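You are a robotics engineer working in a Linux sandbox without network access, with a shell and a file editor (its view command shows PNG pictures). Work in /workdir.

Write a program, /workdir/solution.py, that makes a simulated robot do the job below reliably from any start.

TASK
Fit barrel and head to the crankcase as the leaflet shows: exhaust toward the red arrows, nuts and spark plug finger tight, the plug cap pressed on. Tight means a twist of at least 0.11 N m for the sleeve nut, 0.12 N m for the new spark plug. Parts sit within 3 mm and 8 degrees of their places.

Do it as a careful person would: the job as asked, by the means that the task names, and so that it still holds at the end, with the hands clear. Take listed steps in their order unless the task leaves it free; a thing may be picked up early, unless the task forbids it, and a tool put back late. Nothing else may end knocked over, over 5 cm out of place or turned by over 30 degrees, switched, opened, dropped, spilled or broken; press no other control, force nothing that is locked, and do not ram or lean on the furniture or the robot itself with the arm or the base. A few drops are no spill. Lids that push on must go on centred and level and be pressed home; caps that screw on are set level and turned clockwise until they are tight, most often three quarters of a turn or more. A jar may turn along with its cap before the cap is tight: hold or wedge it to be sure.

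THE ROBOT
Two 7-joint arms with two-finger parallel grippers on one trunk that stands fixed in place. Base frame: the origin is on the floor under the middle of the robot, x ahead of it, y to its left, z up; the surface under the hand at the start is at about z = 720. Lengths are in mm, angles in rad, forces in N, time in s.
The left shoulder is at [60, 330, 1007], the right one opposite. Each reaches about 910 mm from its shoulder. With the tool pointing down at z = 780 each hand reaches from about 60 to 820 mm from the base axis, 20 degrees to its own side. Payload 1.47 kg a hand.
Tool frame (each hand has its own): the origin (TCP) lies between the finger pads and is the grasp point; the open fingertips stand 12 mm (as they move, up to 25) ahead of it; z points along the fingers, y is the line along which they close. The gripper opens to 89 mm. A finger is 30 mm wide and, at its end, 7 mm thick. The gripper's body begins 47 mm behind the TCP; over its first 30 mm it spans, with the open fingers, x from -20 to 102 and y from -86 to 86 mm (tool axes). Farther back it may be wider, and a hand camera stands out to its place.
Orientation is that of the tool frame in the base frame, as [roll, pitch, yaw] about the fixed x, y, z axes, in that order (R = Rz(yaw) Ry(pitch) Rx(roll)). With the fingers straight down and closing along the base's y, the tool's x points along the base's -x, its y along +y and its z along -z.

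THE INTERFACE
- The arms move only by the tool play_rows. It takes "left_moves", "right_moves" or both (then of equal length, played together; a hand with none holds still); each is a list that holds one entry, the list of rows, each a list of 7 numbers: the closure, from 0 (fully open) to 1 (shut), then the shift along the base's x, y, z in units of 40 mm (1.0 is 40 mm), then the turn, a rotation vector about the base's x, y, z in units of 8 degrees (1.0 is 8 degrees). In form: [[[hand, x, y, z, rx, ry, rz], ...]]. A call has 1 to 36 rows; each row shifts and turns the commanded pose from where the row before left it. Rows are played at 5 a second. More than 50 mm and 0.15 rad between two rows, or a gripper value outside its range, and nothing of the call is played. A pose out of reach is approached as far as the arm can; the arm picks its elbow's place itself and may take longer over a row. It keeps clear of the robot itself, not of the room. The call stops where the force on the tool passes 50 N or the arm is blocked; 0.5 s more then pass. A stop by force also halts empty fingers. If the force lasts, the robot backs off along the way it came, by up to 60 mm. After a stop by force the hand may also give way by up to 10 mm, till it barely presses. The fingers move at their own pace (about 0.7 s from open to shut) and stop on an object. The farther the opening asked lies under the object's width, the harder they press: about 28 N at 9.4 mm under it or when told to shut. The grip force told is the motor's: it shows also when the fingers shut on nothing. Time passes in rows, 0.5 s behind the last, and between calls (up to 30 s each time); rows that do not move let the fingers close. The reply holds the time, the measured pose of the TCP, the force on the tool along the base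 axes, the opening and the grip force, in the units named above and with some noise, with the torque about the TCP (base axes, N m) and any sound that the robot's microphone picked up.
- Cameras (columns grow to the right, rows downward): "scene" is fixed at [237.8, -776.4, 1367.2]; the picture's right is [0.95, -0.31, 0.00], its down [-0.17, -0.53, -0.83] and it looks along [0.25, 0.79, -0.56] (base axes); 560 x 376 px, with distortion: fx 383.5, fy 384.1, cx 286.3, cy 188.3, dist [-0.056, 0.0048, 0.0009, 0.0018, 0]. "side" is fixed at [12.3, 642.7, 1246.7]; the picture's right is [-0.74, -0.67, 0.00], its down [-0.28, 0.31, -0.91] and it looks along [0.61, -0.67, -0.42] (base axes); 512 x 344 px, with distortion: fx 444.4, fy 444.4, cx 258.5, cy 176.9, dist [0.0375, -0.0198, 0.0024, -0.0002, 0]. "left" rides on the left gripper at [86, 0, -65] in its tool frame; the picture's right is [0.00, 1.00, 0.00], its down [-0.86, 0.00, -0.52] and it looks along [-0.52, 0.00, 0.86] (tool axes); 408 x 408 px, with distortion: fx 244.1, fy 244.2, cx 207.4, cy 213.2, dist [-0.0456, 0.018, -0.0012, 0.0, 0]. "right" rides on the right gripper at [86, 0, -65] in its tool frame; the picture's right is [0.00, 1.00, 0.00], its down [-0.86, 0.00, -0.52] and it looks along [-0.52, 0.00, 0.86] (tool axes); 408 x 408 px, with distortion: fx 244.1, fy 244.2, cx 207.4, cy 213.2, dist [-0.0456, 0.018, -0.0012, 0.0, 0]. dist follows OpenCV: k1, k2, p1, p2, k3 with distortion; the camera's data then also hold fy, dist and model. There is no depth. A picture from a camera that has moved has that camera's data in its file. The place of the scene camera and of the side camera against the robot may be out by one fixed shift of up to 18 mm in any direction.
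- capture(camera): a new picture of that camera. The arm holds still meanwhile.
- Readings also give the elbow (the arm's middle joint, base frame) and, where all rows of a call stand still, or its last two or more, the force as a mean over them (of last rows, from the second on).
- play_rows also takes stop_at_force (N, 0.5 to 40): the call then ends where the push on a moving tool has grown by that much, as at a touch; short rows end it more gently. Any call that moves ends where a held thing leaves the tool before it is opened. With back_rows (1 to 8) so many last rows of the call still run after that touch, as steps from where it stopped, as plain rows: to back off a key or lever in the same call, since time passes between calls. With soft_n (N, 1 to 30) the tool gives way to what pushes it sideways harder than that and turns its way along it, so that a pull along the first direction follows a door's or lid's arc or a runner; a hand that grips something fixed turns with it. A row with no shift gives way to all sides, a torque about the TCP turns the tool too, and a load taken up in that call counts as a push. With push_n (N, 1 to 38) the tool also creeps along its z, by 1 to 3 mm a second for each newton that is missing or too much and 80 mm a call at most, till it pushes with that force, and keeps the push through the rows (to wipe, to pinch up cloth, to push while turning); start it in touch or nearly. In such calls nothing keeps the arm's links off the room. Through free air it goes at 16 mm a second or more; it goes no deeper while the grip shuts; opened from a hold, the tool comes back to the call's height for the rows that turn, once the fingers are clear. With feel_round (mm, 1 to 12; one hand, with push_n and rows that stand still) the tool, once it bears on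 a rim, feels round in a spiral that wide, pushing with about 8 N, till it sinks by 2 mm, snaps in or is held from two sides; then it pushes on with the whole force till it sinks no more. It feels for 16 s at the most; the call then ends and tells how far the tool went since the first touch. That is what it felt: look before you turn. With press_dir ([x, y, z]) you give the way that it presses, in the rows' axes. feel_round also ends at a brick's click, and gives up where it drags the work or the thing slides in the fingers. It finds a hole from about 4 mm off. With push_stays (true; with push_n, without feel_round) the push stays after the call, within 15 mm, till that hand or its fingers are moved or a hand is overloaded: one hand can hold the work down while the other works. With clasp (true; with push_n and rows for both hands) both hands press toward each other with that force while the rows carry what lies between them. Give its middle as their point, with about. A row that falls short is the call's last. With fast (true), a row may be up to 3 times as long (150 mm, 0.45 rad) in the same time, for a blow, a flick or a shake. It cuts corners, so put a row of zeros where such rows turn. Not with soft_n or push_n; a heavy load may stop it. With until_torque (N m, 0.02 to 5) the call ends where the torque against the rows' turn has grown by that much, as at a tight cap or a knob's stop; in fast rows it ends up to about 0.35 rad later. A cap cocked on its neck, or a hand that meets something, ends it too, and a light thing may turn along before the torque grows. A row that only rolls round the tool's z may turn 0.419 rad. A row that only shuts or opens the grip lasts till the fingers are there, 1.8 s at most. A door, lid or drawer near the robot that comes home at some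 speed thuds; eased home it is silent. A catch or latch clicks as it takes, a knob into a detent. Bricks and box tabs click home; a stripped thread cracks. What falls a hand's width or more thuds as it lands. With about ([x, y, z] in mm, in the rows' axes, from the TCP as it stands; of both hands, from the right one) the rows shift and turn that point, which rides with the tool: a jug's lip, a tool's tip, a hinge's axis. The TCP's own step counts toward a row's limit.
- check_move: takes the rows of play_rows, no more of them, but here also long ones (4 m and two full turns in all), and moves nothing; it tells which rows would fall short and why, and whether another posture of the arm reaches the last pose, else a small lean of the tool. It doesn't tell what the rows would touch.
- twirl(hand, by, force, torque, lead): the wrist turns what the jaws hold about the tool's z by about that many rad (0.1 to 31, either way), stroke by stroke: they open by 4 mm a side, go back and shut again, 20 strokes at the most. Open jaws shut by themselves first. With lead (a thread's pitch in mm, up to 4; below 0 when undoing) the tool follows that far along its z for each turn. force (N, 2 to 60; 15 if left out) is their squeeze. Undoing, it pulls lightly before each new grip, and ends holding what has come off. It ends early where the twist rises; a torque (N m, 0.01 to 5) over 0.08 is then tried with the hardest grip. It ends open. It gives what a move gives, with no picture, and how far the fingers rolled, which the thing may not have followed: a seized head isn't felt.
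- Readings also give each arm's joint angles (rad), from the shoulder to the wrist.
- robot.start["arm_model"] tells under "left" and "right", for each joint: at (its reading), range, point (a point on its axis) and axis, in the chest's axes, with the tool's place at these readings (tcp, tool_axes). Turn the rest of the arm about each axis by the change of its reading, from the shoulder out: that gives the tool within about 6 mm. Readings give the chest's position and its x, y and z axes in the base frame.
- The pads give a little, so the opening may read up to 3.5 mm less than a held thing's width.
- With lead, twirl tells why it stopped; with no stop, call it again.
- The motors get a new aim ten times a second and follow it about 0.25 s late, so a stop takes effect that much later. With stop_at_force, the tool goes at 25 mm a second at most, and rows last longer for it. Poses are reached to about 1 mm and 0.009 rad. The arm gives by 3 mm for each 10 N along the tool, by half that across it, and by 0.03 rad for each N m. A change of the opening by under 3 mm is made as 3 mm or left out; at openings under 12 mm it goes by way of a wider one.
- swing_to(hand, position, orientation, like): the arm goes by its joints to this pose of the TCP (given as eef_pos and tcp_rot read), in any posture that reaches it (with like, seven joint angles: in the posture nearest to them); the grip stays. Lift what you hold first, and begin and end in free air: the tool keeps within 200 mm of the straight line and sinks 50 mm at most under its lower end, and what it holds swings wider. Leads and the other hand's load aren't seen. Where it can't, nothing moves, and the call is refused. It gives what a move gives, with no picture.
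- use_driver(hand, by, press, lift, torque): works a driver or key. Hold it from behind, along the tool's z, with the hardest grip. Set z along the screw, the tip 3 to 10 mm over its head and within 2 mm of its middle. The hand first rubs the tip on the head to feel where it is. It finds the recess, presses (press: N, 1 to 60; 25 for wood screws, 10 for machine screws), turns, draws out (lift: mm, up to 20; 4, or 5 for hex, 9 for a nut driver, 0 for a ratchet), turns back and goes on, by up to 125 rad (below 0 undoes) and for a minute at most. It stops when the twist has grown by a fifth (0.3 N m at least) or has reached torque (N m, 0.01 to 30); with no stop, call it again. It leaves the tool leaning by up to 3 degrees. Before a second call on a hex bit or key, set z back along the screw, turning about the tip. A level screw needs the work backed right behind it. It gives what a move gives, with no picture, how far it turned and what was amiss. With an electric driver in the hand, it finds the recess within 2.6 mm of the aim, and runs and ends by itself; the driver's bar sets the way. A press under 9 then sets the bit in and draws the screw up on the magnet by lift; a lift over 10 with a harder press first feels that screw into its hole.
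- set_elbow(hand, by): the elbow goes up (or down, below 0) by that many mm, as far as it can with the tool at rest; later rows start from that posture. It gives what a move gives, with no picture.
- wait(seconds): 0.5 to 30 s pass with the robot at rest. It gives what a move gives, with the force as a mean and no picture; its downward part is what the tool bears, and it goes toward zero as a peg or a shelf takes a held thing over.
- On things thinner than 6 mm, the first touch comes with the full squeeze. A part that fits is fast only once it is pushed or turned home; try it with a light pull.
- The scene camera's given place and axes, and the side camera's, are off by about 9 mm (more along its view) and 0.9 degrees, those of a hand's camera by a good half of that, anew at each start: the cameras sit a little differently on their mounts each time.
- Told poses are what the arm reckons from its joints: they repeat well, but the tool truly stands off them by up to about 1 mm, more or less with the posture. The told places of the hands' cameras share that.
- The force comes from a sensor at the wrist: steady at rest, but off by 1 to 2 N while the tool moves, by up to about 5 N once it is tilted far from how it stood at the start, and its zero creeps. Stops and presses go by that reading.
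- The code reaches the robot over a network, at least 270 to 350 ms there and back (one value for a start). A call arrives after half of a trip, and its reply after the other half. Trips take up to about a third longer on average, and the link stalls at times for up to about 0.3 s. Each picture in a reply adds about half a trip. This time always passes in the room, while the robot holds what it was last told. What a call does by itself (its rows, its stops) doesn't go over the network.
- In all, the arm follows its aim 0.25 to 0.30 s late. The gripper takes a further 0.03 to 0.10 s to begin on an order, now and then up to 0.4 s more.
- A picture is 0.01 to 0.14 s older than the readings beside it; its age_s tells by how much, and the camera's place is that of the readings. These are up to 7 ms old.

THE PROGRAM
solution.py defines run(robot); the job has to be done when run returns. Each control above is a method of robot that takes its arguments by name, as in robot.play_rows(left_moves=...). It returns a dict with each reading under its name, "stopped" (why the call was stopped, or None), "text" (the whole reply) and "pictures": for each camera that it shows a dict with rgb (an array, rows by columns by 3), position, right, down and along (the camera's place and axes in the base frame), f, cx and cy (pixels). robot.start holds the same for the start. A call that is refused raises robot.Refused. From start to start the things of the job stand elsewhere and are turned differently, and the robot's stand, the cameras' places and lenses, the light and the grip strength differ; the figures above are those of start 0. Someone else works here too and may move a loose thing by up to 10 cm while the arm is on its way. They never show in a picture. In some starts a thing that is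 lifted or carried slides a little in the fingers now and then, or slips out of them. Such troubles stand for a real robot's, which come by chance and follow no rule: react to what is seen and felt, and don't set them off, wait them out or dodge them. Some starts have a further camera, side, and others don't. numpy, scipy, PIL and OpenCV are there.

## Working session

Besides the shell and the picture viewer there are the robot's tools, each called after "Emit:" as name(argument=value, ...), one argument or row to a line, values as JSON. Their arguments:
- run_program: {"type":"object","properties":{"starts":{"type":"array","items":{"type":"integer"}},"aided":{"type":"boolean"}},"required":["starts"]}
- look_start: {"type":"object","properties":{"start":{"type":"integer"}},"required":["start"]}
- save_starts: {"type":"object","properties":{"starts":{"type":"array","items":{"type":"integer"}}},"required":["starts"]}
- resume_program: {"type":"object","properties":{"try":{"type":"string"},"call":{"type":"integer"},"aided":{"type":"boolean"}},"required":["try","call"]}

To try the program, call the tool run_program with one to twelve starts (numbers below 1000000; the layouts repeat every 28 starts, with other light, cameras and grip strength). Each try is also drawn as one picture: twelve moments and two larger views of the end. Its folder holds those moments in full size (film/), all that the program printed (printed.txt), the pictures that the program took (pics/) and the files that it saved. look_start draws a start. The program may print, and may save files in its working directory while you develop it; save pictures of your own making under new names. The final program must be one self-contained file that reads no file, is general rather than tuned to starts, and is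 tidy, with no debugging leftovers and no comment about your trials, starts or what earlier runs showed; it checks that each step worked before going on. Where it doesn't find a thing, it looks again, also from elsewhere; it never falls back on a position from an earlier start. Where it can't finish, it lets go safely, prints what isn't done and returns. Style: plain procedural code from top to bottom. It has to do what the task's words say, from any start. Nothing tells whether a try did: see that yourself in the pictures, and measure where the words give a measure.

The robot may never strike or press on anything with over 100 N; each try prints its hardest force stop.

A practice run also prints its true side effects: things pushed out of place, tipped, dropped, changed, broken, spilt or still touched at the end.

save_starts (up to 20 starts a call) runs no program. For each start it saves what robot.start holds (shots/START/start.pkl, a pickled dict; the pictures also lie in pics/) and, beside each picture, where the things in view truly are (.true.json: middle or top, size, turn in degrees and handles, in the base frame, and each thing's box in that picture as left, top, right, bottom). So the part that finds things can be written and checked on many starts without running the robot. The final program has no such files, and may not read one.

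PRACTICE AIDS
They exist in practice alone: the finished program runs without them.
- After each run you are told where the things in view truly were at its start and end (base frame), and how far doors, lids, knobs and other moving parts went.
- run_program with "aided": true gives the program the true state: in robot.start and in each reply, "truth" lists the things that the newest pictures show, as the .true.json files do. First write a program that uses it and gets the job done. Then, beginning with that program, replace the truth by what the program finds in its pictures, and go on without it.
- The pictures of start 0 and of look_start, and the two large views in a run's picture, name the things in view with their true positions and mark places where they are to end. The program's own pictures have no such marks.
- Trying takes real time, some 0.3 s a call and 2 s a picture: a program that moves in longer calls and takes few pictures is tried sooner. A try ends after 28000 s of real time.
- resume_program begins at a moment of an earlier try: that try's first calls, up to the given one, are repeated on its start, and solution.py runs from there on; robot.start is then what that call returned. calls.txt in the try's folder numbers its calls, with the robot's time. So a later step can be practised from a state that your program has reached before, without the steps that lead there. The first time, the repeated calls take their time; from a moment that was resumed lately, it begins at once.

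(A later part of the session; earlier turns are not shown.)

```bash
cd /workdir; cat src/e_hand.py
```

```text
# ---------------------------------------------------------------- handling

def felt(hand):
    """The force on the tool; a mean, where the last call gave one."""
    return np.array(W['now'].get(hand + '_mean force', W['now'][hand + '_contact_force']), float)


def gripping(hand):
    return opening(hand) > W['asked'][hand] + 1.5 and W['now'][hand + '_grip_force'] > 8


def check_grip():
    if not gripping(W['held']['hand']):
        raise Trouble('the %s slipped out of the fingers' % W['held']['kind'])


def slide(hand, distance, step, limit):
    """Lowers the hand in steps, giving way sideways, till it is that far down or is held up; returns the way left."""
    play(hand, [STILL] * 2)
    zero, left, give = felt(hand), distance, np.zeros(3)
    bottom = pose(hand)[0][2] - distance
    for _ in range(int(2 * distance / step) + 12):
        if left < 0.5:
            break
        length = min(step, left)
        rows = int(np.ceil(length / 2))
        guard = dict(stop_at_force=limit + 2) if rows > 1 else {}
        stopped = play(hand, [((give - length * UP) / rows, np.zeros(3))] * rows + [STILL] * 2, **guard)
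        before, left, push = left, pose(hand)[0][2] - bottom, felt(hand) - zero
        if W['held']:
            check_grip()
        if before - left < 1 if stopped else push[2] > limit:
            break
        give = 0.12 * push * [1, 1, 0] * (np.hypot(*push[:2]) > 1.2 and not stopped)
    return left


def take(part, grip):
    """Takes a loose part with a planned grip, put right by a last look, and lifts it."""
    hand, name, kind = grip['hand'], part['kind'], KINDS[part['kind']]
    go(hand, grip['q'], grip['p'] + grip['rise'] * UP, grip['R'], grip['opening'])
    p, R, score = fit([look(hand)], *outline(part), part['p'], part['R'], (4, 4, 0, 0, 0, 6 * (name != 'washer')))
    turned = R @ part['R'].T
    if score < 0.35 or np.linalg.norm(p - part['p']) > 6 or np.linalg.norm(rotvec(turned)) > 0.2:
        raise Trouble('the %s is not where it was' % name)
    goal, Rg = p + turned @ (grip['p'] - part['p']), turned @ grip['R']
    part.update(p=p, R=R)
    settle(hand, np.zeros(3), goal + (grip['rise'] - 6) * UP, Rg, 0.6)
    left = slide(hand, pose(hand)[0][2] - goal[2], 30, 6)
    if left < 2.5:
        jaws(hand, max(grip['width'] - kind['squeeze'], 0))
    if left >= 2.5 or not gripping(hand) or ('rough' not in grip and abs(opening(hand) - grip['width']) > 4):
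        jaws(hand, grip['opening'])
        shift(hand, grip['rise'] * UP)
        raise Trouble('the fingers did not get hold of the %s' % name)
    missed = Rg.T @ (pose(hand)[0] - goal) * [1, 0, 1]
    W['held'] = dict(in_tool(goal + Rg @ missed, Rg, part), hand=hand, had=part['R'])
    W['loose'] = [each for each in W['loose'] if each is not part]
    must_move(hand, goal + grip['rise'] * UP, step=8)
    check_grip()


def load_pose():
    """The place and axes of the held part."""
    held = W['held']
    p, R = pose(held['hand'])
    return p + R @ held['p'], R @ held['R']


def measure_load(in_doubt=False):
    """Measures how the part sits in the fingers; that it has slid there must show clearly, unless it is suspected."""
    check_grip()
    held = W['held']
    hand, kind = held['hand'], KINDS[held['kind']]
    view, (p, R), (tcp, Rt) = look(hand), load_pose(), pose(hand)
    ray, pads = unit(p - view['place']), tcp + 18 * Rt[:, 2]
    across = unit(np.cross(Rt[:, 1], ray))
    basis = np.array([across, np.cross(ray, across), ray]).T
    firm = fit([view], kind['shape'], kind['colour'], p, R, (1, 0.5, 0.25, 0.5, 1, 0.5), (5, 3, 2, 2), basis)
    slid = max((fit([view], kind['shape'], kind['colour'], pads + swung @ (p - pads) + far * Rt[:, 2], swung @ R,
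                    (5, 0.7, 3, 0.7, 7, 0.7), (9, 5, 3, 2, 2), basis)
                for far in (-4, 0, 4, 9) for swung in turn(Rt[:, 1], [0, -10, 10])), key=lambda each: each[2])
    plain = kind['width'] > 25 or (in_doubt and 'radius' in kind)
    p, R, score = slid if slid[2] > (firm[2] + 0.08 if plain else 1.4 * firm[2] + 0.15) else firm
    if score > (0.3 if kind['width'] > 25 or 'radius' in kind else 0.6):
        held.update(in_tool(tcp, Rt, dict(held, p=p, R=R)))
    return view


def let_go(lift):
    hand = W['held']['hand']
    jaws(hand, min(opening(hand) + 9, OPEN))
    W['held'] = None
    shift(hand, lift * UP, step=10)


def lay_down(place):
    """Lays the held part on a free spot of the board."""
    held = W['held']
    hand, name = held['hand'], held['kind']
    for option in laying_options(hand, held, place, opening(hand))[:1]:
        travel(hand, option['q'], option['p'], option['R'])
        slide(hand, 29, 30, 4)
        p, R = load_pose()
        W['loose'].insert(0, dict(kind=name, p=resting(name, p), R=lying(heading(R[:, 2])) if 'radius' in KINDS[name] else R))
        return let_go(30)
    raise Trouble('no room to lay the %s down' % name)


def fetch(name, place):
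    """Takes a part of this kind so that it can be fitted; one that lies awkwardly is first laid somewhere better."""
    for shifts in range(4):
        if not loose(name):
            raise Trouble('no %s was found' % name)
        part = loose(name)[W['dice'].integers(len(loose(name))) if W['shuffle'] > 1 and not shifts else 0]
        grip = plan_fitting(part, place) if examine(part) else None
        if grip:
            return take(part, grip)
        take(part, dict(plan_shifting(part, place), rough=True))
        lay_down(place)
    raise Trouble('the %s could not be laid so as to fit it' % name)


def upright(hand):
    """The tool's axes, turned so that the held part is upright and, if it is square, in line with the studs."""
    axes = load_pose()[1]
    R = align(axes[:, 2], UP)
    if KINDS[W['held']['kind']]['width'] > 25:
        R = turn(UP, 45 - (heading(W['engine'][1].T @ R @ axes[:, 0]) + 45) % 90) @ R
    return R @ pose(hand)[1]


def feel_on(place):
    """Tries the held part at the likeliest spot round its place, then at the next likeliest, until it goes on."""
    held = W['held']
    hand, kind, misses = held['hand'], KINDS[held['kind']], []
    for k in range(18):
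        if k % 6 == 0:
            view, aim = measure_load(k > 0), place * [1, 1, 0] + (kind['entry'] + 2.5) * UP
            if 'head' not in W['wanted']:
                p, _, score = fit([view], HEAD, 'light', at(0, 0, HEAD_FOOT), W['exhaust'], (1, 1, 0, 0, 0, 0), (3, 2, 2))
                aim += (p - at(0, 0, HEAD_FOOT)) * np.clip(score / 0.5, 0, 1)
            spots, R = grid(aim, 4.2, 4.2, 0.3).reshape(-1, 3), upright(hand)
        chance = np.exp(-np.linalg.norm(spots - aim, axis=1) ** 2 / 5)
        for miss, push in misses:
            away = (spots - miss) * [1, 1, 0]
            chance *= (1 - 0.93 * np.exp(-(np.linalg.norm(away, axis=1) / 1.2) ** 4)) * (1 + 0.5 * np.tanh(away @ push))
        settle(hand, held['p'], spots[chance.argmax()], turn(UP, W['dice'].normal(0, 0.4 * (k > 5))) @ R)
        zero = felt(hand)
        if slide(hand, 6, 0.8, kind['touch']) < 1:
            return
        misses.append((load_pose()[0], (felt(hand) - zero) / 2))
        shift(hand, (aim[2] + 1 - load_pose()[0][2]) * UP)
    raise Trouble('the %s did not go on' % held['kind'])


def press(hand, most):
    """Presses down, harder step by step, till a snap is heard or the force is that high; then eases off."""
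    play(hand, [STILL] * 2)
    zero = felt(hand)
    for _ in range(40):
        stopped = play(hand, [(-0.8 * UP, np.zeros(3)), STILL, STILL])
        if 'snap' in W['heard'] or stopped or (felt(hand) - zero)[2] > most:
            break
    if 'snap' in W['heard']:
        shift(hand, -1.5 * UP)
    for _ in range(6):
        if (felt(hand) - zero)[2] > 4:
            shift(hand, (felt(hand) - zero)[2] / 5 * UP, step=3)


def put_on(place):
    """Brings the held part over its place, feels for the way on and slides it down."""
    held = W['held']
    hand, name, kind = held['hand'], held['kind'], KINDS[held['kind']]
    measure_load()
    seats = seat_options(hand, held, place, held['had'])
    if not seats:
        raise Trouble('the %s cannot be fitted in this grip' % name)
    travel(hand, seats[0]['q'], seats[0]['p'], seats[0]['R'])
    feel_on(place)
    for _ in range(3):
        slide(hand, load_pose()[0][2] - kind['low'] + 3 * (kind['low'] == kind['home']), kind['step'], kind['push'])
        measure_load()
        if load_pose()[0][2] < kind['low'] + 3:
            return
    raise Trouble('the %s did not slide down' % name)


def press_cap(place):
    """Presses on the cap's top with the shut fingers, for a cap that takes more than a grip on its sides can give."""
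    poses = [(*pinch(place * [1, 1, 0] + 1022 * UP, yaw, tilt, 0, 0), tilt / 8)
             for yaw in range(0, 360, 20) for tilt in (0, 10, 20, 30)]
    p, R, cost = map(np.array, zip(*poses))
    for _, hand, k, q in options(p, R, cost, hand_balls(0), [6, 20], least=0)[:1]:
        go(hand, q, p[k] + 20 * UP, R[k], 0)
        settle(hand, np.zeros(3), p[k] + 5 * UP, R[k], 0.6)
        slide(hand, 12, 1.5, 2)
        press(hand, 43)
        shift(hand, 25 * UP, step=10)
    if 'snap' not in W['heard']:
        raise Trouble('the cap did not snap on')


def twist(hand, place):
    """The torque on the tool about the upright axis through a place."""
    return W['now'][hand + '_wrist_torque'][2] + np.cross(pose(hand)[0] - place, felt(hand))[2] / 1000


def screw_in(name, place):
    """Turns a nut or the plug clockwise, stroke by stroke, until it is tight."""
    top, width, depth, pitch = THREADS[name]
    spot, wide, own = place * [1, 1, 0] + top * UP, 1.155 * width + 7, W['built'][len(W['wanted'])]
    hexagon = own.pop(0)
    try:
        hand, tilt, first, sweep, q = plan_strokes(spot, width, depth)
    finally:
        own.insert(0, hexagon)

    def grip_pose(turned):
        return pinch(spot + pitch * (sweep - turned) / 360 * UP, first - turned, tilt, depth, width)

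    def arc(start, end, **guard):
        """Lets the jaws move, then turns the hand round the part; an open hand is first put back on the arc."""
        count = int(np.ceil(abs(end - start) / (8.4 if tilt else 23.7)))
        p, R = map(np.array, zip(pose(hand), *map(grip_pose, np.linspace(start, end, count + 1))))
        rows = list(zip(np.diff(p, axis=0), rotvec(R[1:] @ R[:-1].transpose(0, 2, 1))))
        rows[0] = tuple(0.7 * part for part in rows[0]) if not gripping(hand) else STILL
        return play(hand, [STILL] + rows + [STILL] * 2, **guard)

    p, R = grip_pose(0)
    go(hand, q, p + 30 * UP, R, wide)
    settle(hand, np.zeros(3), p + 24 * UP, R, 0.6)
    if slide(hand, pose(hand)[0][2] - p[2], 30, 5) > 2:
        raise Trouble('the fingers did not get round the %s' % name)
    turned, skewed, enough = 0, False, FINGER_TIGHT
    for _ in range(14 * 360 // sweep):
        zero, pull, creeps = twist(hand, spot), felt(hand), 3 * skewed
        W['asked'][hand] = width - 12
        for step in range(32):
            if turned > (sweep + 16 if creeps else sweep - 2):
                break
            stopped = arc(turned, turned + 3) if creeps else arc(turned, sweep, until_torque=0.13)
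            if not gripping(hand):
                raise Trouble('the %s is not in the fingers' % name)
            turned = (first - heading(pose(hand)[1][:, 0]) + 60) % 360 - 60
            torque, skewed = twist(hand, spot) - zero, opening(hand) > 1.05 * width
            if creeps and torque > enough:
                jaws(hand, wide)
                return shift(hand, 30 * UP, step=10)
            creeps = max(creeps - 1, 2 * bool(stopped), torque > 0.05 or skewed) * (step < 24)
        enough = max(enough - 0.01 * skewed, FINGER_TIGHT - 0.04)
        spot += 0.08 * (felt(hand) - pull) * [1, 1, 0]
        start = (turned + 30 * (opening(hand) > 1.09 * width) + 5) % 60 - 5
        W['asked'][hand] = wide
        arc(turned, start)
        turned = start
    raise Trouble('the %s did not get tight' % name)


# Of each threaded part: the height of its hexagon's top when home, its width, how deep it is gripped, its pitch.
THREADS = {'nut': (952.4, 14, 10.5, 1.25), 'plug': (957, 21, 9, 1.25)}
FINGER_TIGHT = 0.19
GRIP_PRESS = 22
```

```bash
cd /workdir; cat src/y_main.py; cat dev/wrap.py; cat dev/tw_press.py; cat dev/build.py
```

```text
# ------------------------------------------------------------------ the job

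def begin(robot):
    W.clear()
    W.update(robot=robot, now=robot.start, dice=np.random.default_rng(0), shuffle=0., busy=None, held=None, loose=[],
             unseen=[], leaflet=None, built={}, mount={}, wood={}, asked=dict.fromkeys(HANDS, OPEN), heard='',
             wanted=['base gasket', 'barrel', 'head gasket', 'head'] + ['washer'] * 4 + ['nut'] * 4 + ['plug', 'cap'],
             fixtures={'bench': block([0, 0], 2000, 2000, 950, R=np.eye(3)),
                       'beyond': block([1100, 0], 500, 2000, 1200, R=np.eye(3))})
    learn_arms(robot.start)
    W['home'] = {hand: inverse(hand, shoulder(hand)[None] * [1, 1.7, 1] + [190, 0, 90],
                               tool(40 * np.sign(shoulder(hand)[1]))[None])[0][0] for hand in HANDS}


def room_taken(name, place, proud):
    """The blocks round a part on the engine; a round one may stand proud of its final height."""
    if name == 'barrel':
        return [block(place, 45, 45, BARREL_TOP, corner=16), block(place - 57 * W['exhaust'][:, 0], 14, 14, 873, 843)]
    if name == 'head':
        return [block(place, 45, 45, 930.6, corner=10), block(place, 13.7, 13.7, 940.2, corner=13.7)]
    pieces = {'nut': [(8, 952.5)], 'plug': [(12, 957.2), (6, 995.5)], 'cap': [(10, 1016)]}.get(name, [])
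    return [block(place, radius, radius, top + proud, corner=radius) for radius, top in pieces]


def washer_seen(view, home):
    """Whether a washer's rim shows round a stud, on the side toward the head's corner."""
    out = turn(UP, heading(home - at(0, 0, 0)) + np.arange(-75, 76, 7.5))[:, :, 0]
    spokes, rims = np.arange(7, 12.6, 0.25)[:, None, None] * out, []
    for middle in grid(home, 2.4, 2.4, 0.4).reshape(-1, 3):
        shade = np.log(seen(view, 'grey', middle + spokes) + 8)
        fall = np.median(shade[:-4] - shade[4:], axis=1)
        rims.append(fall[3:5].max() - np.median(fall))
    return max(rims) > 0.12


def shows_in_place(name, place):
    """Looks at a part on the engine, from up to three sides, till it is seen to be home."""
    kind = KINDS[name]
    home, round_one = place * [1, 1, 0] + kind['home'] * UP, 'radius' in kind
    for yaw in np.add([0, 50, -50], 12 * W['shuffle']):
        if name == 'washer':
            outward = turn(UP, yaw / 2) @ unit(place - at(0, 0, 0))
            if washer_seen(look_at(home + 25 * UP, UP + 0.3 * outward, 130), home):
                return True
            continue
        towards = UP - (1.2 if round_one else 0.9 if name == 'barrel' else 0.4) * turn(UP, yaw) @ W['exhaust'][:, 0]
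        view = look_at(home * [1, 1, 0] + max(home[2] + 30 * round_one, STUD_TOP + 8) * UP, towards, 150)
        doubt = (0.3, 0.3, 6, 0, 0, 20 * (name != 'cap')) if round_one else (2, 2, 2, 0, 0, 2)
        p, R, score = max((fit([view], kind['shape'], kind['colour'], home + rise * UP, W['exhaust'] @ turn(UP, spin), doubt)
                           for rise in (0, 7) for spin in (0, 20, 40)[:3 if name in THREADS else 1]),
                          key=lambda each: each[2])
        if score > 0.33 and abs(p[2] - home[2]) < (6 if name.endswith('gasket') else 3):
            return name != 'barrel' or exhaust_seen(view, p, R) is not False
    return False


def install(name, place):
    """Fits one part and checks it; what an earlier attempt got done is not done again."""
    kind, step = KINDS[name], len(W['wanted'])
    if step not in W['built']:
        if not W['held']:
            fetch(name, place)
        W['heard'] = ''
        put_on(place)
        if kind['width'] > 25:
            W['engine'] = (load_pose()[0] * [1, 1, 0], W['engine'][1])
        W['built'][step] = room_taken(name, place, 9 if name in THREADS else 2)
        if name == 'cap':
            press(W['held']['hand'], GRIP_PRESS)
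        let_go(kind['entry'] - kind['low'] + 14)
    if name in THREADS:
        screw_in(name, place)
    if name == 'cap' and 'snap' not in W['heard']:
        press_cap(place)
    if not shows_in_place(name, place):
        raise Trouble('the %s does not show in its place' % name)
    W['built'][step] = room_taken(name, place, 0)


def get_clear():
    """Opens a hand that grips something fixed, and lifts it till it and its load are clear of things."""
    hand = W['busy']
    play(hand, [STILL] * 3)
    if W['held'] and (not gripping(hand) or len(W['wanted']) in W['built']):
        W['held'] = None
    if not W['held'] and gripping(hand):
        jaws(hand, min(opening(hand) + 9, OPEN))
    for _ in range(6):
        if W['held'] and np.linalg.norm((load_pose()[0] - at(0, 0, 0))[:2]) < 50:
            rise = KINDS[W['held']['kind']]['entry'] + 14 - load_pose()[0][2]
            if rise > 2:
                shift(hand, rise * UP, step=5, stop_at_force=12)


def recover(name, place):
    """After a trouble: frees the hand, lays down what it can take again, and looks at the loose parts anew."""
    get_clear()
    if W['held'] and name not in HOLDERS and ('radius' in KINDS[name] or W['shuffle'] % 2 == 0):
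        lay_down(place)
    if not W['held']:
        survey()
        if len(loose(name)) >= W['wanted'].count(name):
            W['built'].pop(len(W['wanted']), None)


def do_job():
    while W['wanted']:
        name = W['wanted'][0]
        place = at(*STUDS[4 - W['wanted'].count(name)]) if name in ('washer', 'nut') else at(0, 0, 0)
        for attempt in range(7):
            try:
                W['shuffle'] = float(attempt)
                if attempt:
                    recover(name, place)
                install(name, place)
                break
            except Trouble as trouble:
                print(trouble)
        else:
            raise Trouble('the %s could not be fitted' % name)
        W['wanted'].pop(0)
        checkpoint(name)


def finish():
    """Lays down what is still held, and takes both arms out of the way."""
    try:
        if W['held']:
            get_clear()
        if W['held']:
            lay_down(at(0, 0, 0))
    except Trouble as trouble:
        print(trouble)
    for hand in sorted(HANDS, key=lambda hand: hand != W['busy']):
        try:
            park(hand)
        except Trouble as trouble:
            print(trouble)


def run(robot):
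    begin(robot)
    try:
        find_engine()
        survey()
        checkpoint('survey')
        do_job()
    except Trouble as trouble:
        print('Stopped: %s. Not done: %s.' % (trouble, ', '.join(W['wanted'])))
    finish()


# ======================================================== development logging
import pickle, sys, time, traceback, os
LOG = dict(views=[], calls=0, t0=time.process_time(), quiet=0)
def fmt(x):
    if isinstance(x, np.ndarray): return '[' + ' '.join('%.1f' % v for v in x).replace('-0.0', '0').replace('.0', '') + ']'
    return '%.2f' % x if isinstance(x, (float, np.floating)) else x
def log(*a):
    with open('log.txt', 'a') as f:
        print(LOG['calls'], '%.0f' % W['now'].get('clock', 0), *map(fmt, a), file=f)
SKIP = ('call', '_call', 'play', 'move', 'must_move', 'shift', 'swing', 'go', '<listcomp>', '<lambda>', '<genexpr>', 'install', 'do_job', 'fetch', 'examine', 'measure_load_', 'fit', 'look')
def where(n=3):
    return '<'.join([f.name for f in reversed(traceback.extract_stack()[:-2]) if f.name not in SKIP][:n]).split('<run')[0]
def state():
    return {k: v for k, v in W.items() if k not in ('robot', 'now')}
def look(camera):
    r = W['robot'].capture(camera=camera); v = as_view(r['pictures'][camera], camera); LOG['calls'] += 1
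    LOG['views'].append(dict({k: x for k, x in v.items() if k not in ('rgb', 'hidden')}, call=LOG['calls'], camera=camera, where=where(4), truth=r.get('truth'),
                             held=pickle.loads(pickle.dumps(W['held'])), engine=W.get('engine'), exhaust=W.get('exhaust'), loose=pickle.loads(pickle.dumps(W['loose'])), wanted=list(W['wanted'])))
    v['call'] = LOG['calls']; LOG['truth'] = r.get('truth')
    pickle.dump(dict(views=LOG['views'], mount=W['mount'], wood=W['wood']), open('views.pkl', 'wb'))
    log('look', camera[0], where(), r.get('heard', ''))
    return v
_call = call
def call(name, **k):
    LOG['calls'] += 1
    try:
        s = _call(name, **k)
    except Trouble as e:
        LOG['calls'] -= 1; raise
    h = k.get('hand') or ('left' if 'left_moves' in k else 'right'); r = W['now']
    why = (s or '').replace('stopped in', '').replace('the force on the tool changed by as much as was asked', 'FORCE').replace('the torque grew by the amount asked', 'TORQUE').replace('(%s hand)' % h, '').split('; the comm')[0][:120]
    log('.', h[0], pose(h)[0], felt(h), r[h + '_wrist_torque'][2], 'w%.1f/%.0f' % (opening(h), r[h + '_grip_force']), where(2), why)
    if r.get('heard'): log('HEARD', r['heard'])
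    return s
_fit = fit
def fit(views, shape, kind, p, R, *a, **k):
    out = _fit(views, shape, kind, p, R, *a, **k)
    if LOG['quiet']: LOG['fits'].append(out[2])
    elif 'mount_from' not in where():
        log('fit', kind, len(views), out[0], 'by', out[0] - p, np.degrees(rotvec(out[1] @ R.T)), float(out[2]), where(1))
    return out
_ml = measure_load
def measure_load(*a):
    LOG.update(quiet=1, fits=[]); p, R = load_pose()
    try: v = _ml(*a)
    finally: LOG['quiet'] = 0
    q, Q = load_pose(); things = LOG['truth'] or []
    things = things['things'] if isinstance(things, dict) else things
    t = min([t for t in things if W['held']['kind'] in t['name']], key=lambda t: np.linalg.norm(t['centre'] - q), default=None)
    log('load', W['held']['kind'], q, 'tilt %.0f' % np.degrees(np.arccos(min(Q[2, 2], 1))), 'by', q - p, np.degrees(rotvec(Q @ R.T)), float(LOG['fits'][0]), float(max(LOG['fits'][1:])),
        *(['TRUE', t['centre'] - q, t['tilt']] if t else []))
    return v
_mff = mount_from_fingers
def mount_from_fingers(v):
    out = _mff(v); log('mount', out[0], float(out[2])); return out
def Trouble_init(self, *a):
    Exception.__init__(self, *a); log('TROUBLE', *a, where(4))
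Trouble.__init__ = Trouble_init
def checkpoint(name):
    if W['wanted'] and W['wanted'][0] == STOP: raise Trouble('dev stop')
    os.makedirs('cp', exist_ok=True); pickle.dump(dict(state(), calls=LOG['calls']), open('cp/%03d.pkl' % LOG['calls'], 'wb')); log('DONE', name, 'cpu %.0f' % (time.process_time() - LOG['t0']))
_recover = recover
def recover(*a):
    os.makedirs('cp', exist_ok=True); pickle.dump(dict(state(), calls=LOG['calls']), open('cp/%03d.pkl' % LOG['calls'], 'wb'))
    return _recover(*a)

RESUME = STOP = None
_run = run
def run(robot):
    if 'tweak' in globals(): tweak(robot)
    if not RESUME: return _run(robot)
    import base64, zlib
    begin(robot); W.update(pickle.loads(zlib.decompress(base64.b64decode(RESUME)))); LOG['calls'] = W.pop('calls')
    try: do_job()
    except Trouble as e: print('Stopped', e)
    finish()
def print(*a, _p=print, **k):
    if 'file' in k: return _p(*a, **k)
    if str(a[0]).startswith('Stopped'): _p('%d:' % LOG['calls'], *a)
def tweak(robot):
    global GRIP_PRESS
    if int(abs(robot.start['left_eef_pos'][0]) * 10) % 2: GRIP_PRESS = 6
import sys,glob,base64,zlib
s=''.join(open(f).read() for f in sorted(glob.glob('/workdir/src/[a-z]_*.py')))
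for f in sys.argv[1:]:
    if ':' in f:
        r,n=f.split(':');d=open('/workdir/runs/%s/cp/%03d.pkl'%(r,int(n)),'rb').read();s+='\nRESUME=%r\n'%base64.b64encode(zlib.compress(d)).decode()
    else: s+='\n'+open('/workdir/dev/%s.py'%f).read()
compile(s,'solution.py','exec');open('/workdir/solution.py','w').write(s);print(len(s.split('\n')),'lines')
```

```bash
cd /workdir; cat src/b_vision.py
```

```text
# ---------------------------------------------------------------- pictures

def as_view(picture, hand=None):
    """A picture with its camera's place and axes; a hand's camera is placed by its measured mount."""
    u, _, v = np.linalg.svd(np.array([picture['right'], picture['down'], picture['along']], float).T)
    view = dict(rgb=picture['rgb'].astype(np.float32), place=np.array(picture['position'], float), axes=u @ v,
                K=np.array([[picture['f'], 0, picture['cx']], [0, picture.get('fy', picture['f']), picture['cy']],
                            [0, 0, 1]]), dist=np.array(picture.get('dist', [0] * 5), float), hand=hand)
    view['hidden'] = np.zeros(view['rgb'].shape[:2], np.uint8)
    if hand:
        view['tool'], view['width'] = pose(hand), opening(hand)
        if hand in W['mount']:
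            mount(view, *W['mount'][hand])
        hide_fingers(view)
    return view


def mount(view, place, axes):
    p, R = view['tool']
    view['place'], view['axes'] = p + R @ place, R @ axes


def hide_fingers(view):
    p, R = view['tool']
    half, end = view['width'] / 2, tip(view['width'])
    view['hidden'][:] = 0
    for side in (1, -1):
        for corners in (((0, 1), (7, 1), (0, 18), (7, 18)), ((0, 15), (12, 15), (0, 50), (12, 50)),
                        ((0, 42), (17, 42), (0, 70), (50, 70))):
            points = np.array([(x, side * (half + y), end - z) for x in (-15.5, 15.5) for y, z in corners])
            hull = cv2.convexHull(np.round(project(view, points @ R.T + p)).astype(np.int32))
            cv2.fillConvexPoly(view['hidden'], hull, 1)
    view['hidden'] = cv2.dilate(view['hidden'], np.ones((5, 5), np.uint8))


def look(camera):
    return as_view(W['robot'].capture(camera=camera)['pictures'][camera], camera if camera in HANDS else None)


def project(view, points):
    local = (points - view['place']) @ view['axes']
    x, y = np.moveaxis(local[..., :2] / np.maximum(local[..., 2:], 5), -1, 0)
    k1, k2, p1, p2, k3 = view['dist']
    r2 = np.minimum(x * x + y * y, 3)
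    scale, K = 1 + r2 * (k1 + r2 * (k2 + r2 * k3)), view['K']
    return np.stack([K[0, 0] * (x * scale + 2 * p1 * x * y + p2 * (r2 + 2 * x * x)) + K[0, 2],
                     K[1, 1] * (y * scale + p1 * (r2 + 2 * y * y) + 2 * p2 * x * y) + K[1, 2]], -1)


def on_level(view, pixels, z):
    """Where the rays through these pixels meet the height z."""
    flat = cv2.undistortPoints(np.reshape(pixels, (-1, 1, 2)).astype(float), view['K'], view['dist'])[:, 0]
    rays = np.c_[flat, np.ones(len(flat))] @ view['axes'].T
    return view['place'] + rays * ((z - view['place'][2]) / np.minimum(rays[:, 2], -1e-3))[:, None]


def in_sight(view, pixels):
    rows, columns = view['hidden'].shape
    u, v = np.moveaxis(np.round(pixels).astype(int), -1, 0)
    return ((u > 2) & (v > 2) & (u < columns - 3) & (v < rows - 3)
            & (view['hidden'][v.clip(0, rows - 1), u.clip(0, columns - 1)] == 0))


def sample(image, pixels):
    return map_coordinates(image, [pixels[..., 1], pixels[..., 0]], order=1, mode='nearest')


def channel(view, kind):
    """An image in which things of one kind are bright; the board's wood, lit or shaded, is about nil."""
    if kind not in view:
        r, g, b = np.moveaxis(view['rgb'] / W['wood'].get(view['hand'], WOOD), 2, 0)
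        view[kind] = {'light': lambda: 12 * np.sqrt(view['rgb'].mean(2)), 'dark': lambda: -channel(view, 'light'),
                      'any': lambda: channel(view, 'light'), 'grey': lambda: (r + g + b) / 3, 'white': lambda: 12 * np.sqrt(view['rgb'].min(2)),
                      'brass': lambda: (r + g) / 2 - b, 'red': lambda: r - g, 'green': lambda: 1.3 * g - r - 0.3 * b,
                      'orange': lambda: r - (g + b) / 2, 'steel': lambda: b - r}[kind]()
    return view[kind]


def seen(view, kind, points):
    return sample(channel(view, kind), project(view, points))


def tint(view, kind, points):
    """A colour channel's share of the brightness at these points."""
    return seen(view, kind, points).mean() / (seen(view, 'grey', points).mean() + 3)


WOOD = np.array([1.22, 1.03, 0.75], np.float32)


# ------------------------------------------------------------------ shapes
# A flat shape is rows of (point, outward direction) along level edges; a solid one is a list of convex pieces.

def line(a, b, out, count):
    share = (np.arange(count)[:, None] + 0.5) / count
    return np.c_[np.array(a) * (1 - share) + np.array(b) * share, np.tile(out, (count, 1))]


def ring(radius, z=0., count=24, middle=(0, 0, 0)):
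    """A disc's edge, or with a negative radius a hole's."""
    out = turn(UP, (np.arange(count) + 0.5) * 360 / count)[:, :, 0]
    return np.c_[out * abs(radius) + middle + z * UP, out * np.sign(radius)]


def rectangle(half_x, half_y, corner, z=0., count=10):
    edges = []
    for k, (a, b) in enumerate([(half_x, half_y), (half_y, half_x)] * 2):
        side = line([a, corner - b + 1, z], [a, b - corner - 1, z], [1, 0, 0], count)
        if corner:
            side = np.vstack([side, ring(corner, z, 12, (a - corner, b - corner, 0))[:3]])
        edges.append((side.reshape(-1, 3) @ turn(UP, 90 * k).T).reshape(-1, 6))
    return np.vstack(edges)


def stud_holes(z=0.):
    return np.vstack([ring(-4.3, z, 12, stud) for stud in STUDS])


def fin(start, end, y, z):
    count = max(2, int((end - start) / 5))
    ends = [[x, y, z, out, 0, 0] for x, out in ((start, -1), (end, 1)) if abs(x) != 22] * 2
    return np.vstack([line([start + 1, y + 1.2 * s, z], [end - 1, y + 1.2 * s, z], [0, s, 0], count)
                      for s in (1, -1)] + [ends])


def prism(profile, sides=20):
    """The convex body with these (radius, height) along its z."""
    out = turn(UP, np.arange(sides) * 360 / sides)[:, :, 0]
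    return np.vstack([out * radius + z * UP for radius, z in profile])


def edge_points(view, shape, p, R):
    """Points of a shape's outline in its own frame, and the outward direction of each in the picture."""
    if not isinstance(shape, list):
        points, out = shape[:, :3] @ R.T + p, shape[:, 3:6] @ R.T
        pixels = project(view, points)
        along = shape[:, 6:] if shape.shape[1] > 6 else np.cross(shape[:, 3:6], UP)
        normal = unit(project(view, points + 0.2 * along @ R.T) - pixels)[:, ::-1] * [1, -1]
        return shape[:, :3], normal * np.sign(((project(view, points + 0.2 * out) - pixels) * normal).sum(1))[:, None]
    corners = [project(view, piece @ R.T + p).astype(np.float32) for piece in shape]
    hulls = [cv2.convexHull(c, returnPoints=False)[:, 0] for c in corners]
    points, normals = [], []
    for k, (piece, pixels, hull) in enumerate(zip(shape, corners, hulls)):
        loop = np.r_[hull, hull[0]]
        sides = np.diff(pixels[loop], axis=0)
        way = np.r_[0, np.cumsum(np.linalg.norm(sides, axis=1))]
        marks = np.arange(0.5, way[-1], max(2., way[-1] / 90))
        side = np.searchsorted(way, marks) - 1
        share = ((marks - way[side]) / (way[side + 1] - way[side]))[:, None]
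        spots = pixels[loop[side]] + share * sides[side]
        keep = [all(cv2.pointPolygonTest(corners[j][hulls[j]], tuple(map(float, spot)), True) < -1
                    for j in range(len(shape)) if j != k) for spot in spots]
        points.append((piece[loop[side]] * (1 - share) + piece[loop[side + 1]] * share)[keep])
        normals.append((unit(sides[side])[:, ::-1] * [1, -1])[keep])
    return np.vstack(points), np.vstack(normals)


def find_edges(view, kind, pixels, normals, span):
    """The steepest fall of a channel (of 'any': fall or rise) along each normal, and its strength."""
    steps = np.arange(-span - 1, span + 1.01, 0.25)
    track = pixels[:, None] + steps[:, None] * normals[:, None]
    across = (normals[:, ::-1] * [1, -1])[:, None]
    values = sum(sample(channel(view, kind), track + k * across) for k in (-0.8, 0, 0.8)) / 3
    fall = (values[:, :-6] - values[:, 6:]) * in_sight(view, track[:, 3:-3])
    fall = np.abs(fall) if kind == 'any' else fall
    best = fall[:, 1:-1].argmax(1) + 1
    strength = fall[np.arange(len(best)), best]
    weight = np.maximum(fall - 0.5 * strength[:, None], 0) * (np.abs(np.arange(fall.shape[1]) - best[:, None]) <= 6)
    found = pixels + normals * ((weight * steps[3:-3]).sum(1) / (weight.sum(1) + 1e-9))[:, None]
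    clean = (best > 1) & (best < fall.shape[1] - 2) & in_sight(view, found - normals) & in_sight(view, found + normals)
    return found, strength * clean


def match(view, shape, kind, p, R, span):
    """Pairs points of the shape with edges in the picture; also tells how many were in sight."""
    points, normals = edge_points(view, shape, p, R)
    pixels = project(view, points @ R.T + p)
    shown = in_sight(view, pixels)
    if shown.sum() < 4:
        return points[:0], normals[:0], pixels[:0], 0
    found, strength = find_edges(view, kind, pixels[shown], normals[shown], span)
    good = strength > max(0.25 * np.percentile(strength, 70), 1.5)
    return points[shown][good], normals[shown][good], found[good], shown.sum()


LEVEL = (20, 20, 0, 0, 0, 20)
FREE = (20, 20, 20, 20, 20, 20)


def fit(views, shape, kind, p, R, doubt=LEVEL, spans=(8, 5, 3, 2), basis=np.eye(3)):
    """Fits a shape's pose to pictures. doubt: how far (mm, degrees, in the basis) the guess may be out.

    Returns the place, the axes and the share of the outline in sight that lies on edges."""
    free = np.flatnonzero(doubt)
    doubt, x = np.array(doubt, float)[free], np.zeros(len(free))

    def moved(x):
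        full = np.zeros(6)
        full[free] = x
        return p + basis @ full[:3], Rotation.from_rotvec(basis @ np.radians(full[3:])).as_matrix() @ R

    def misses(x):
        place, axes = moved(x)
        return np.concatenate([((project(view, points @ axes.T + place) - found) * normals).sum(1)
                               for view, (points, normals, found, _) in zip(views, pairs)])

    for span in spans:
        pairs = [match(view, shape, kind, *moved(x), span) for view in views]
        if sum(len(pair[0]) for pair in pairs) < 8:
            return (*moved(x), 0.)
        for _ in range(4):
            miss = misses(x)
            J = np.array([misses(x + 0.02 * step) - miss for step in np.eye(len(x))]).T / 0.02
            weight = 1 / (1 + (miss / max(span / 5, 0.4)) ** 2)
            x = x - np.linalg.solve(J.T * weight @ J + np.diag(1 / doubt ** 2), J.T * weight @ miss + x / doubt ** 2)
    return (*moved(x), (np.abs(misses(x)) < 0.7).sum() / max(sum(pair[3] for pair in pairs), 12))


PLATE_EDGE = rectangle(75, 90, 0, count=25)
PLATE_BODY = [np.array([(x, y, z) for x in (-75., 75.) for y in (-90, 90) for z in (-8, 0)])]
BARREL = np.vstack([rectangle(44.9, 44.9, 16), ring(-23.4, count=40), stud_holes()])
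BOSS = np.vstack([ring(13.7, 37.2, 40), ring(-7.15, 37.2, 30)])
HEAD = np.vstack([BOSS] + [fin(*sorted((s * 22, s * 43.7)), y, 27.6) for s in (1, -1) for y in (0, 7.96, -7.96)]
                 + [fin(a, b, s * y, z) for s in (1, -1) for a, b, y, z in (
                     (-19.8, 19.8, 15.9, 27.6), (34, 43.7, 15.9, 27.6), (-43.7, -34, 15.9, 27.6),
                     (-14.2, 14.2, 23.8, 27.6), (-15.2, 15.2, 32.8, 24.4), (-38, 38, 40.85, 24.4))])
WASHER = np.vstack([ring(8.4), ring(-4.4, count=16)])
NUT = [prism([(8.05, -17), (8.05, 17)], 6)]
PLUG = [prism([(5.2, -33.5), (5.3, -21.8)]), prism([(9.2, -21.8), (9.2, -14.8)]),
        prism([(12.1, -14.8), (12.1, -4.8)], 6), prism([(5.7, -4.8), (5.4, 24), (3.5, 26.3)]),
        prism([(2.4, 26), (2.4, 33.5)])]
CAP = [prism([(9.6, -22.9), (10, -21.5), (10, 19), (6.5, 22.9)])]
INSULATOR = np.vstack([line([a, s * radius, 0], [b, s * radius, 0], [0, s, 0], count) for s in (1, -1)
                       for a, b, radius, count in ((-3, 24, 5.6, 12), (-14, -6, 11, 3))]
                      + [line([26, -4, 0], [26, 4, 0], [1, 0, 0], 3)])
LEAFLET_EDGE = line([0, -110, 0], [0, 110, 0], [-1, 0, 0], 60)


def gasket(half, corner, bore):
    return np.vstack([rectangle(half, half, corner), ring(-bore, count=40), stud_holes()])


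def rod(radius, half):
    return (-radius, -radius, -half), (radius, radius, half)


# Each kind of part: its outline, the channel that shows it, its box, its width in the fingers and by how much less they
# are asked to open. The height of its origin when it rests on a top (rest), first meets what it slides onto (entry), is
# let go there (low) and is home. The force (N) that shows a miss at the entry, and the step and force to slide it down.
KINDS = {
    'base gasket': dict(shape=gasket(40, 12, 27.3), colour='green', box=((-40, -40, -1.5), (40, 40, 0)), width=80,
                        squeeze=6, rest=1.5, entry=939.5, low=897, home=829.1, touch=2, step=10, push=3),
    'barrel': dict(shape=BARREL, colour='light', box=((-70, -45, -83), (45, 45, 0)), width=27,
                   squeeze=27, rest=83, entry=1010, low=BARREL_TOP, home=BARREL_TOP, touch=4, step=8, push=8),
    'head gasket': dict(shape=gasket(38, 11, 23.8), colour='orange', box=((-38, -38, -1.5), (38, 38, 0)), width=76,
                        squeeze=6, rest=1.5, entry=939.5, low=913.5, home=HEAD_FOOT, touch=2, step=10, push=3),
    'head': dict(shape=HEAD, colour='light', box=((-45, -45, 0), (45, 45, 37.2)), width=85,
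                 squeeze=15, rest=0, entry=STUD_TOP, low=HEAD_FOOT, home=HEAD_FOOT, touch=3.5, step=8, push=7),
    'washer': dict(shape=WASHER, colour='steel', box=((-8.4, -8.4, -1.6), (8.4, 8.4, 0)), width=16.8,
                   squeeze=4.8, rest=1.6, entry=939.6, low=936.2, home=918.1, touch=2, step=1, push=2),
    'nut': dict(shape=NUT, colour='brass', box=rod(8, 17), width=16, radius=8, hold=10,
                squeeze=14, rest=7, entry=955, low=947.5, home=935.4, touch=2.5, step=1.5, push=3),
    'plug': dict(shape=PLUG, colour='steel', box=rod(12, 33.5), width=11.2, radius=12, hold=17,
                 squeeze=11.2, rest=10.5, entry=973.5, low=967.5, home=961.8, touch=2.5, step=1, push=3),
    'cap': dict(shape=CAP, colour='red', box=rod(10, 25.5), width=20, radius=10, hold=9,
                squeeze=12, rest=10, entry=1018.2, low=991, home=988, touch=2.5, step=2, push=7)}


def finger_edges(width):
    """The straight edges that the two fingers show to the hand's camera, in the tool frame."""
    half, end, edges = width / 2, tip(width), []
    for side in ([1, 1, 1], [1, -1, 1]):
        for a, b, out, count in (((10, 0.11, -2.14), (-8, 0.11, -2.14), (0, -1, 0), 12),
                                 ((-14.93, 0.13, -8), (-14.93, 0.13, -27), (0, -1, 0), 12),
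                                 ((15.61, 6.8, -7), (15.61, 6.8, -16), (0, 1, 0), 10),
                                 ((14.76, 3, -2.44), (14.76, 6, -2.44), (0, 0, 1), 8),
                                 ((7.62, 13.75, -20), (7.62, 13.75, -35), (0, 1, 0), 10)):
            a, b = (np.add(point, [0, half, end]) * side for point in (a, b))
            edges.append(np.c_[line(a, b, np.multiply(out, side), count), np.tile(unit(b - a), (count, 1))])
    return np.vstack(edges)


def mount_from_fingers(view):
    """The camera's place and axes in the tool frame, from where it sees the fingers, and how well they fit."""
    p, R = view['tool']
    own = dict(view, place=R.T @ (view['place'] - p), axes=R.T @ view['axes'], hidden=0 * view['hidden'])
    shape, ray = finger_edges(view['width']), unit(15 * UP - own['place'])
    guesses = [fit([own], shape, 'dark', far * ray + high * np.cross(ray, [0, 1, 0]) + [0, side, 0], np.eye(3),
                   (8, 8, 8, 0, 0, 0), (9, 6, 3)) for far in (-14, -5, 5, 14) for high in (-5, 0, 5) for side in (-4, 4)]
    best = max(guesses, key=lambda guess: guess[2])[0]
    shifted, turned, score = fit([own], shape, 'dark', best, np.eye(3), (8, 8, 8, 1.5, 1.5, 1.5), (4, 2, 2))
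    return turned.T @ (own['place'] - shifted), turned.T @ own['axes'], score
```

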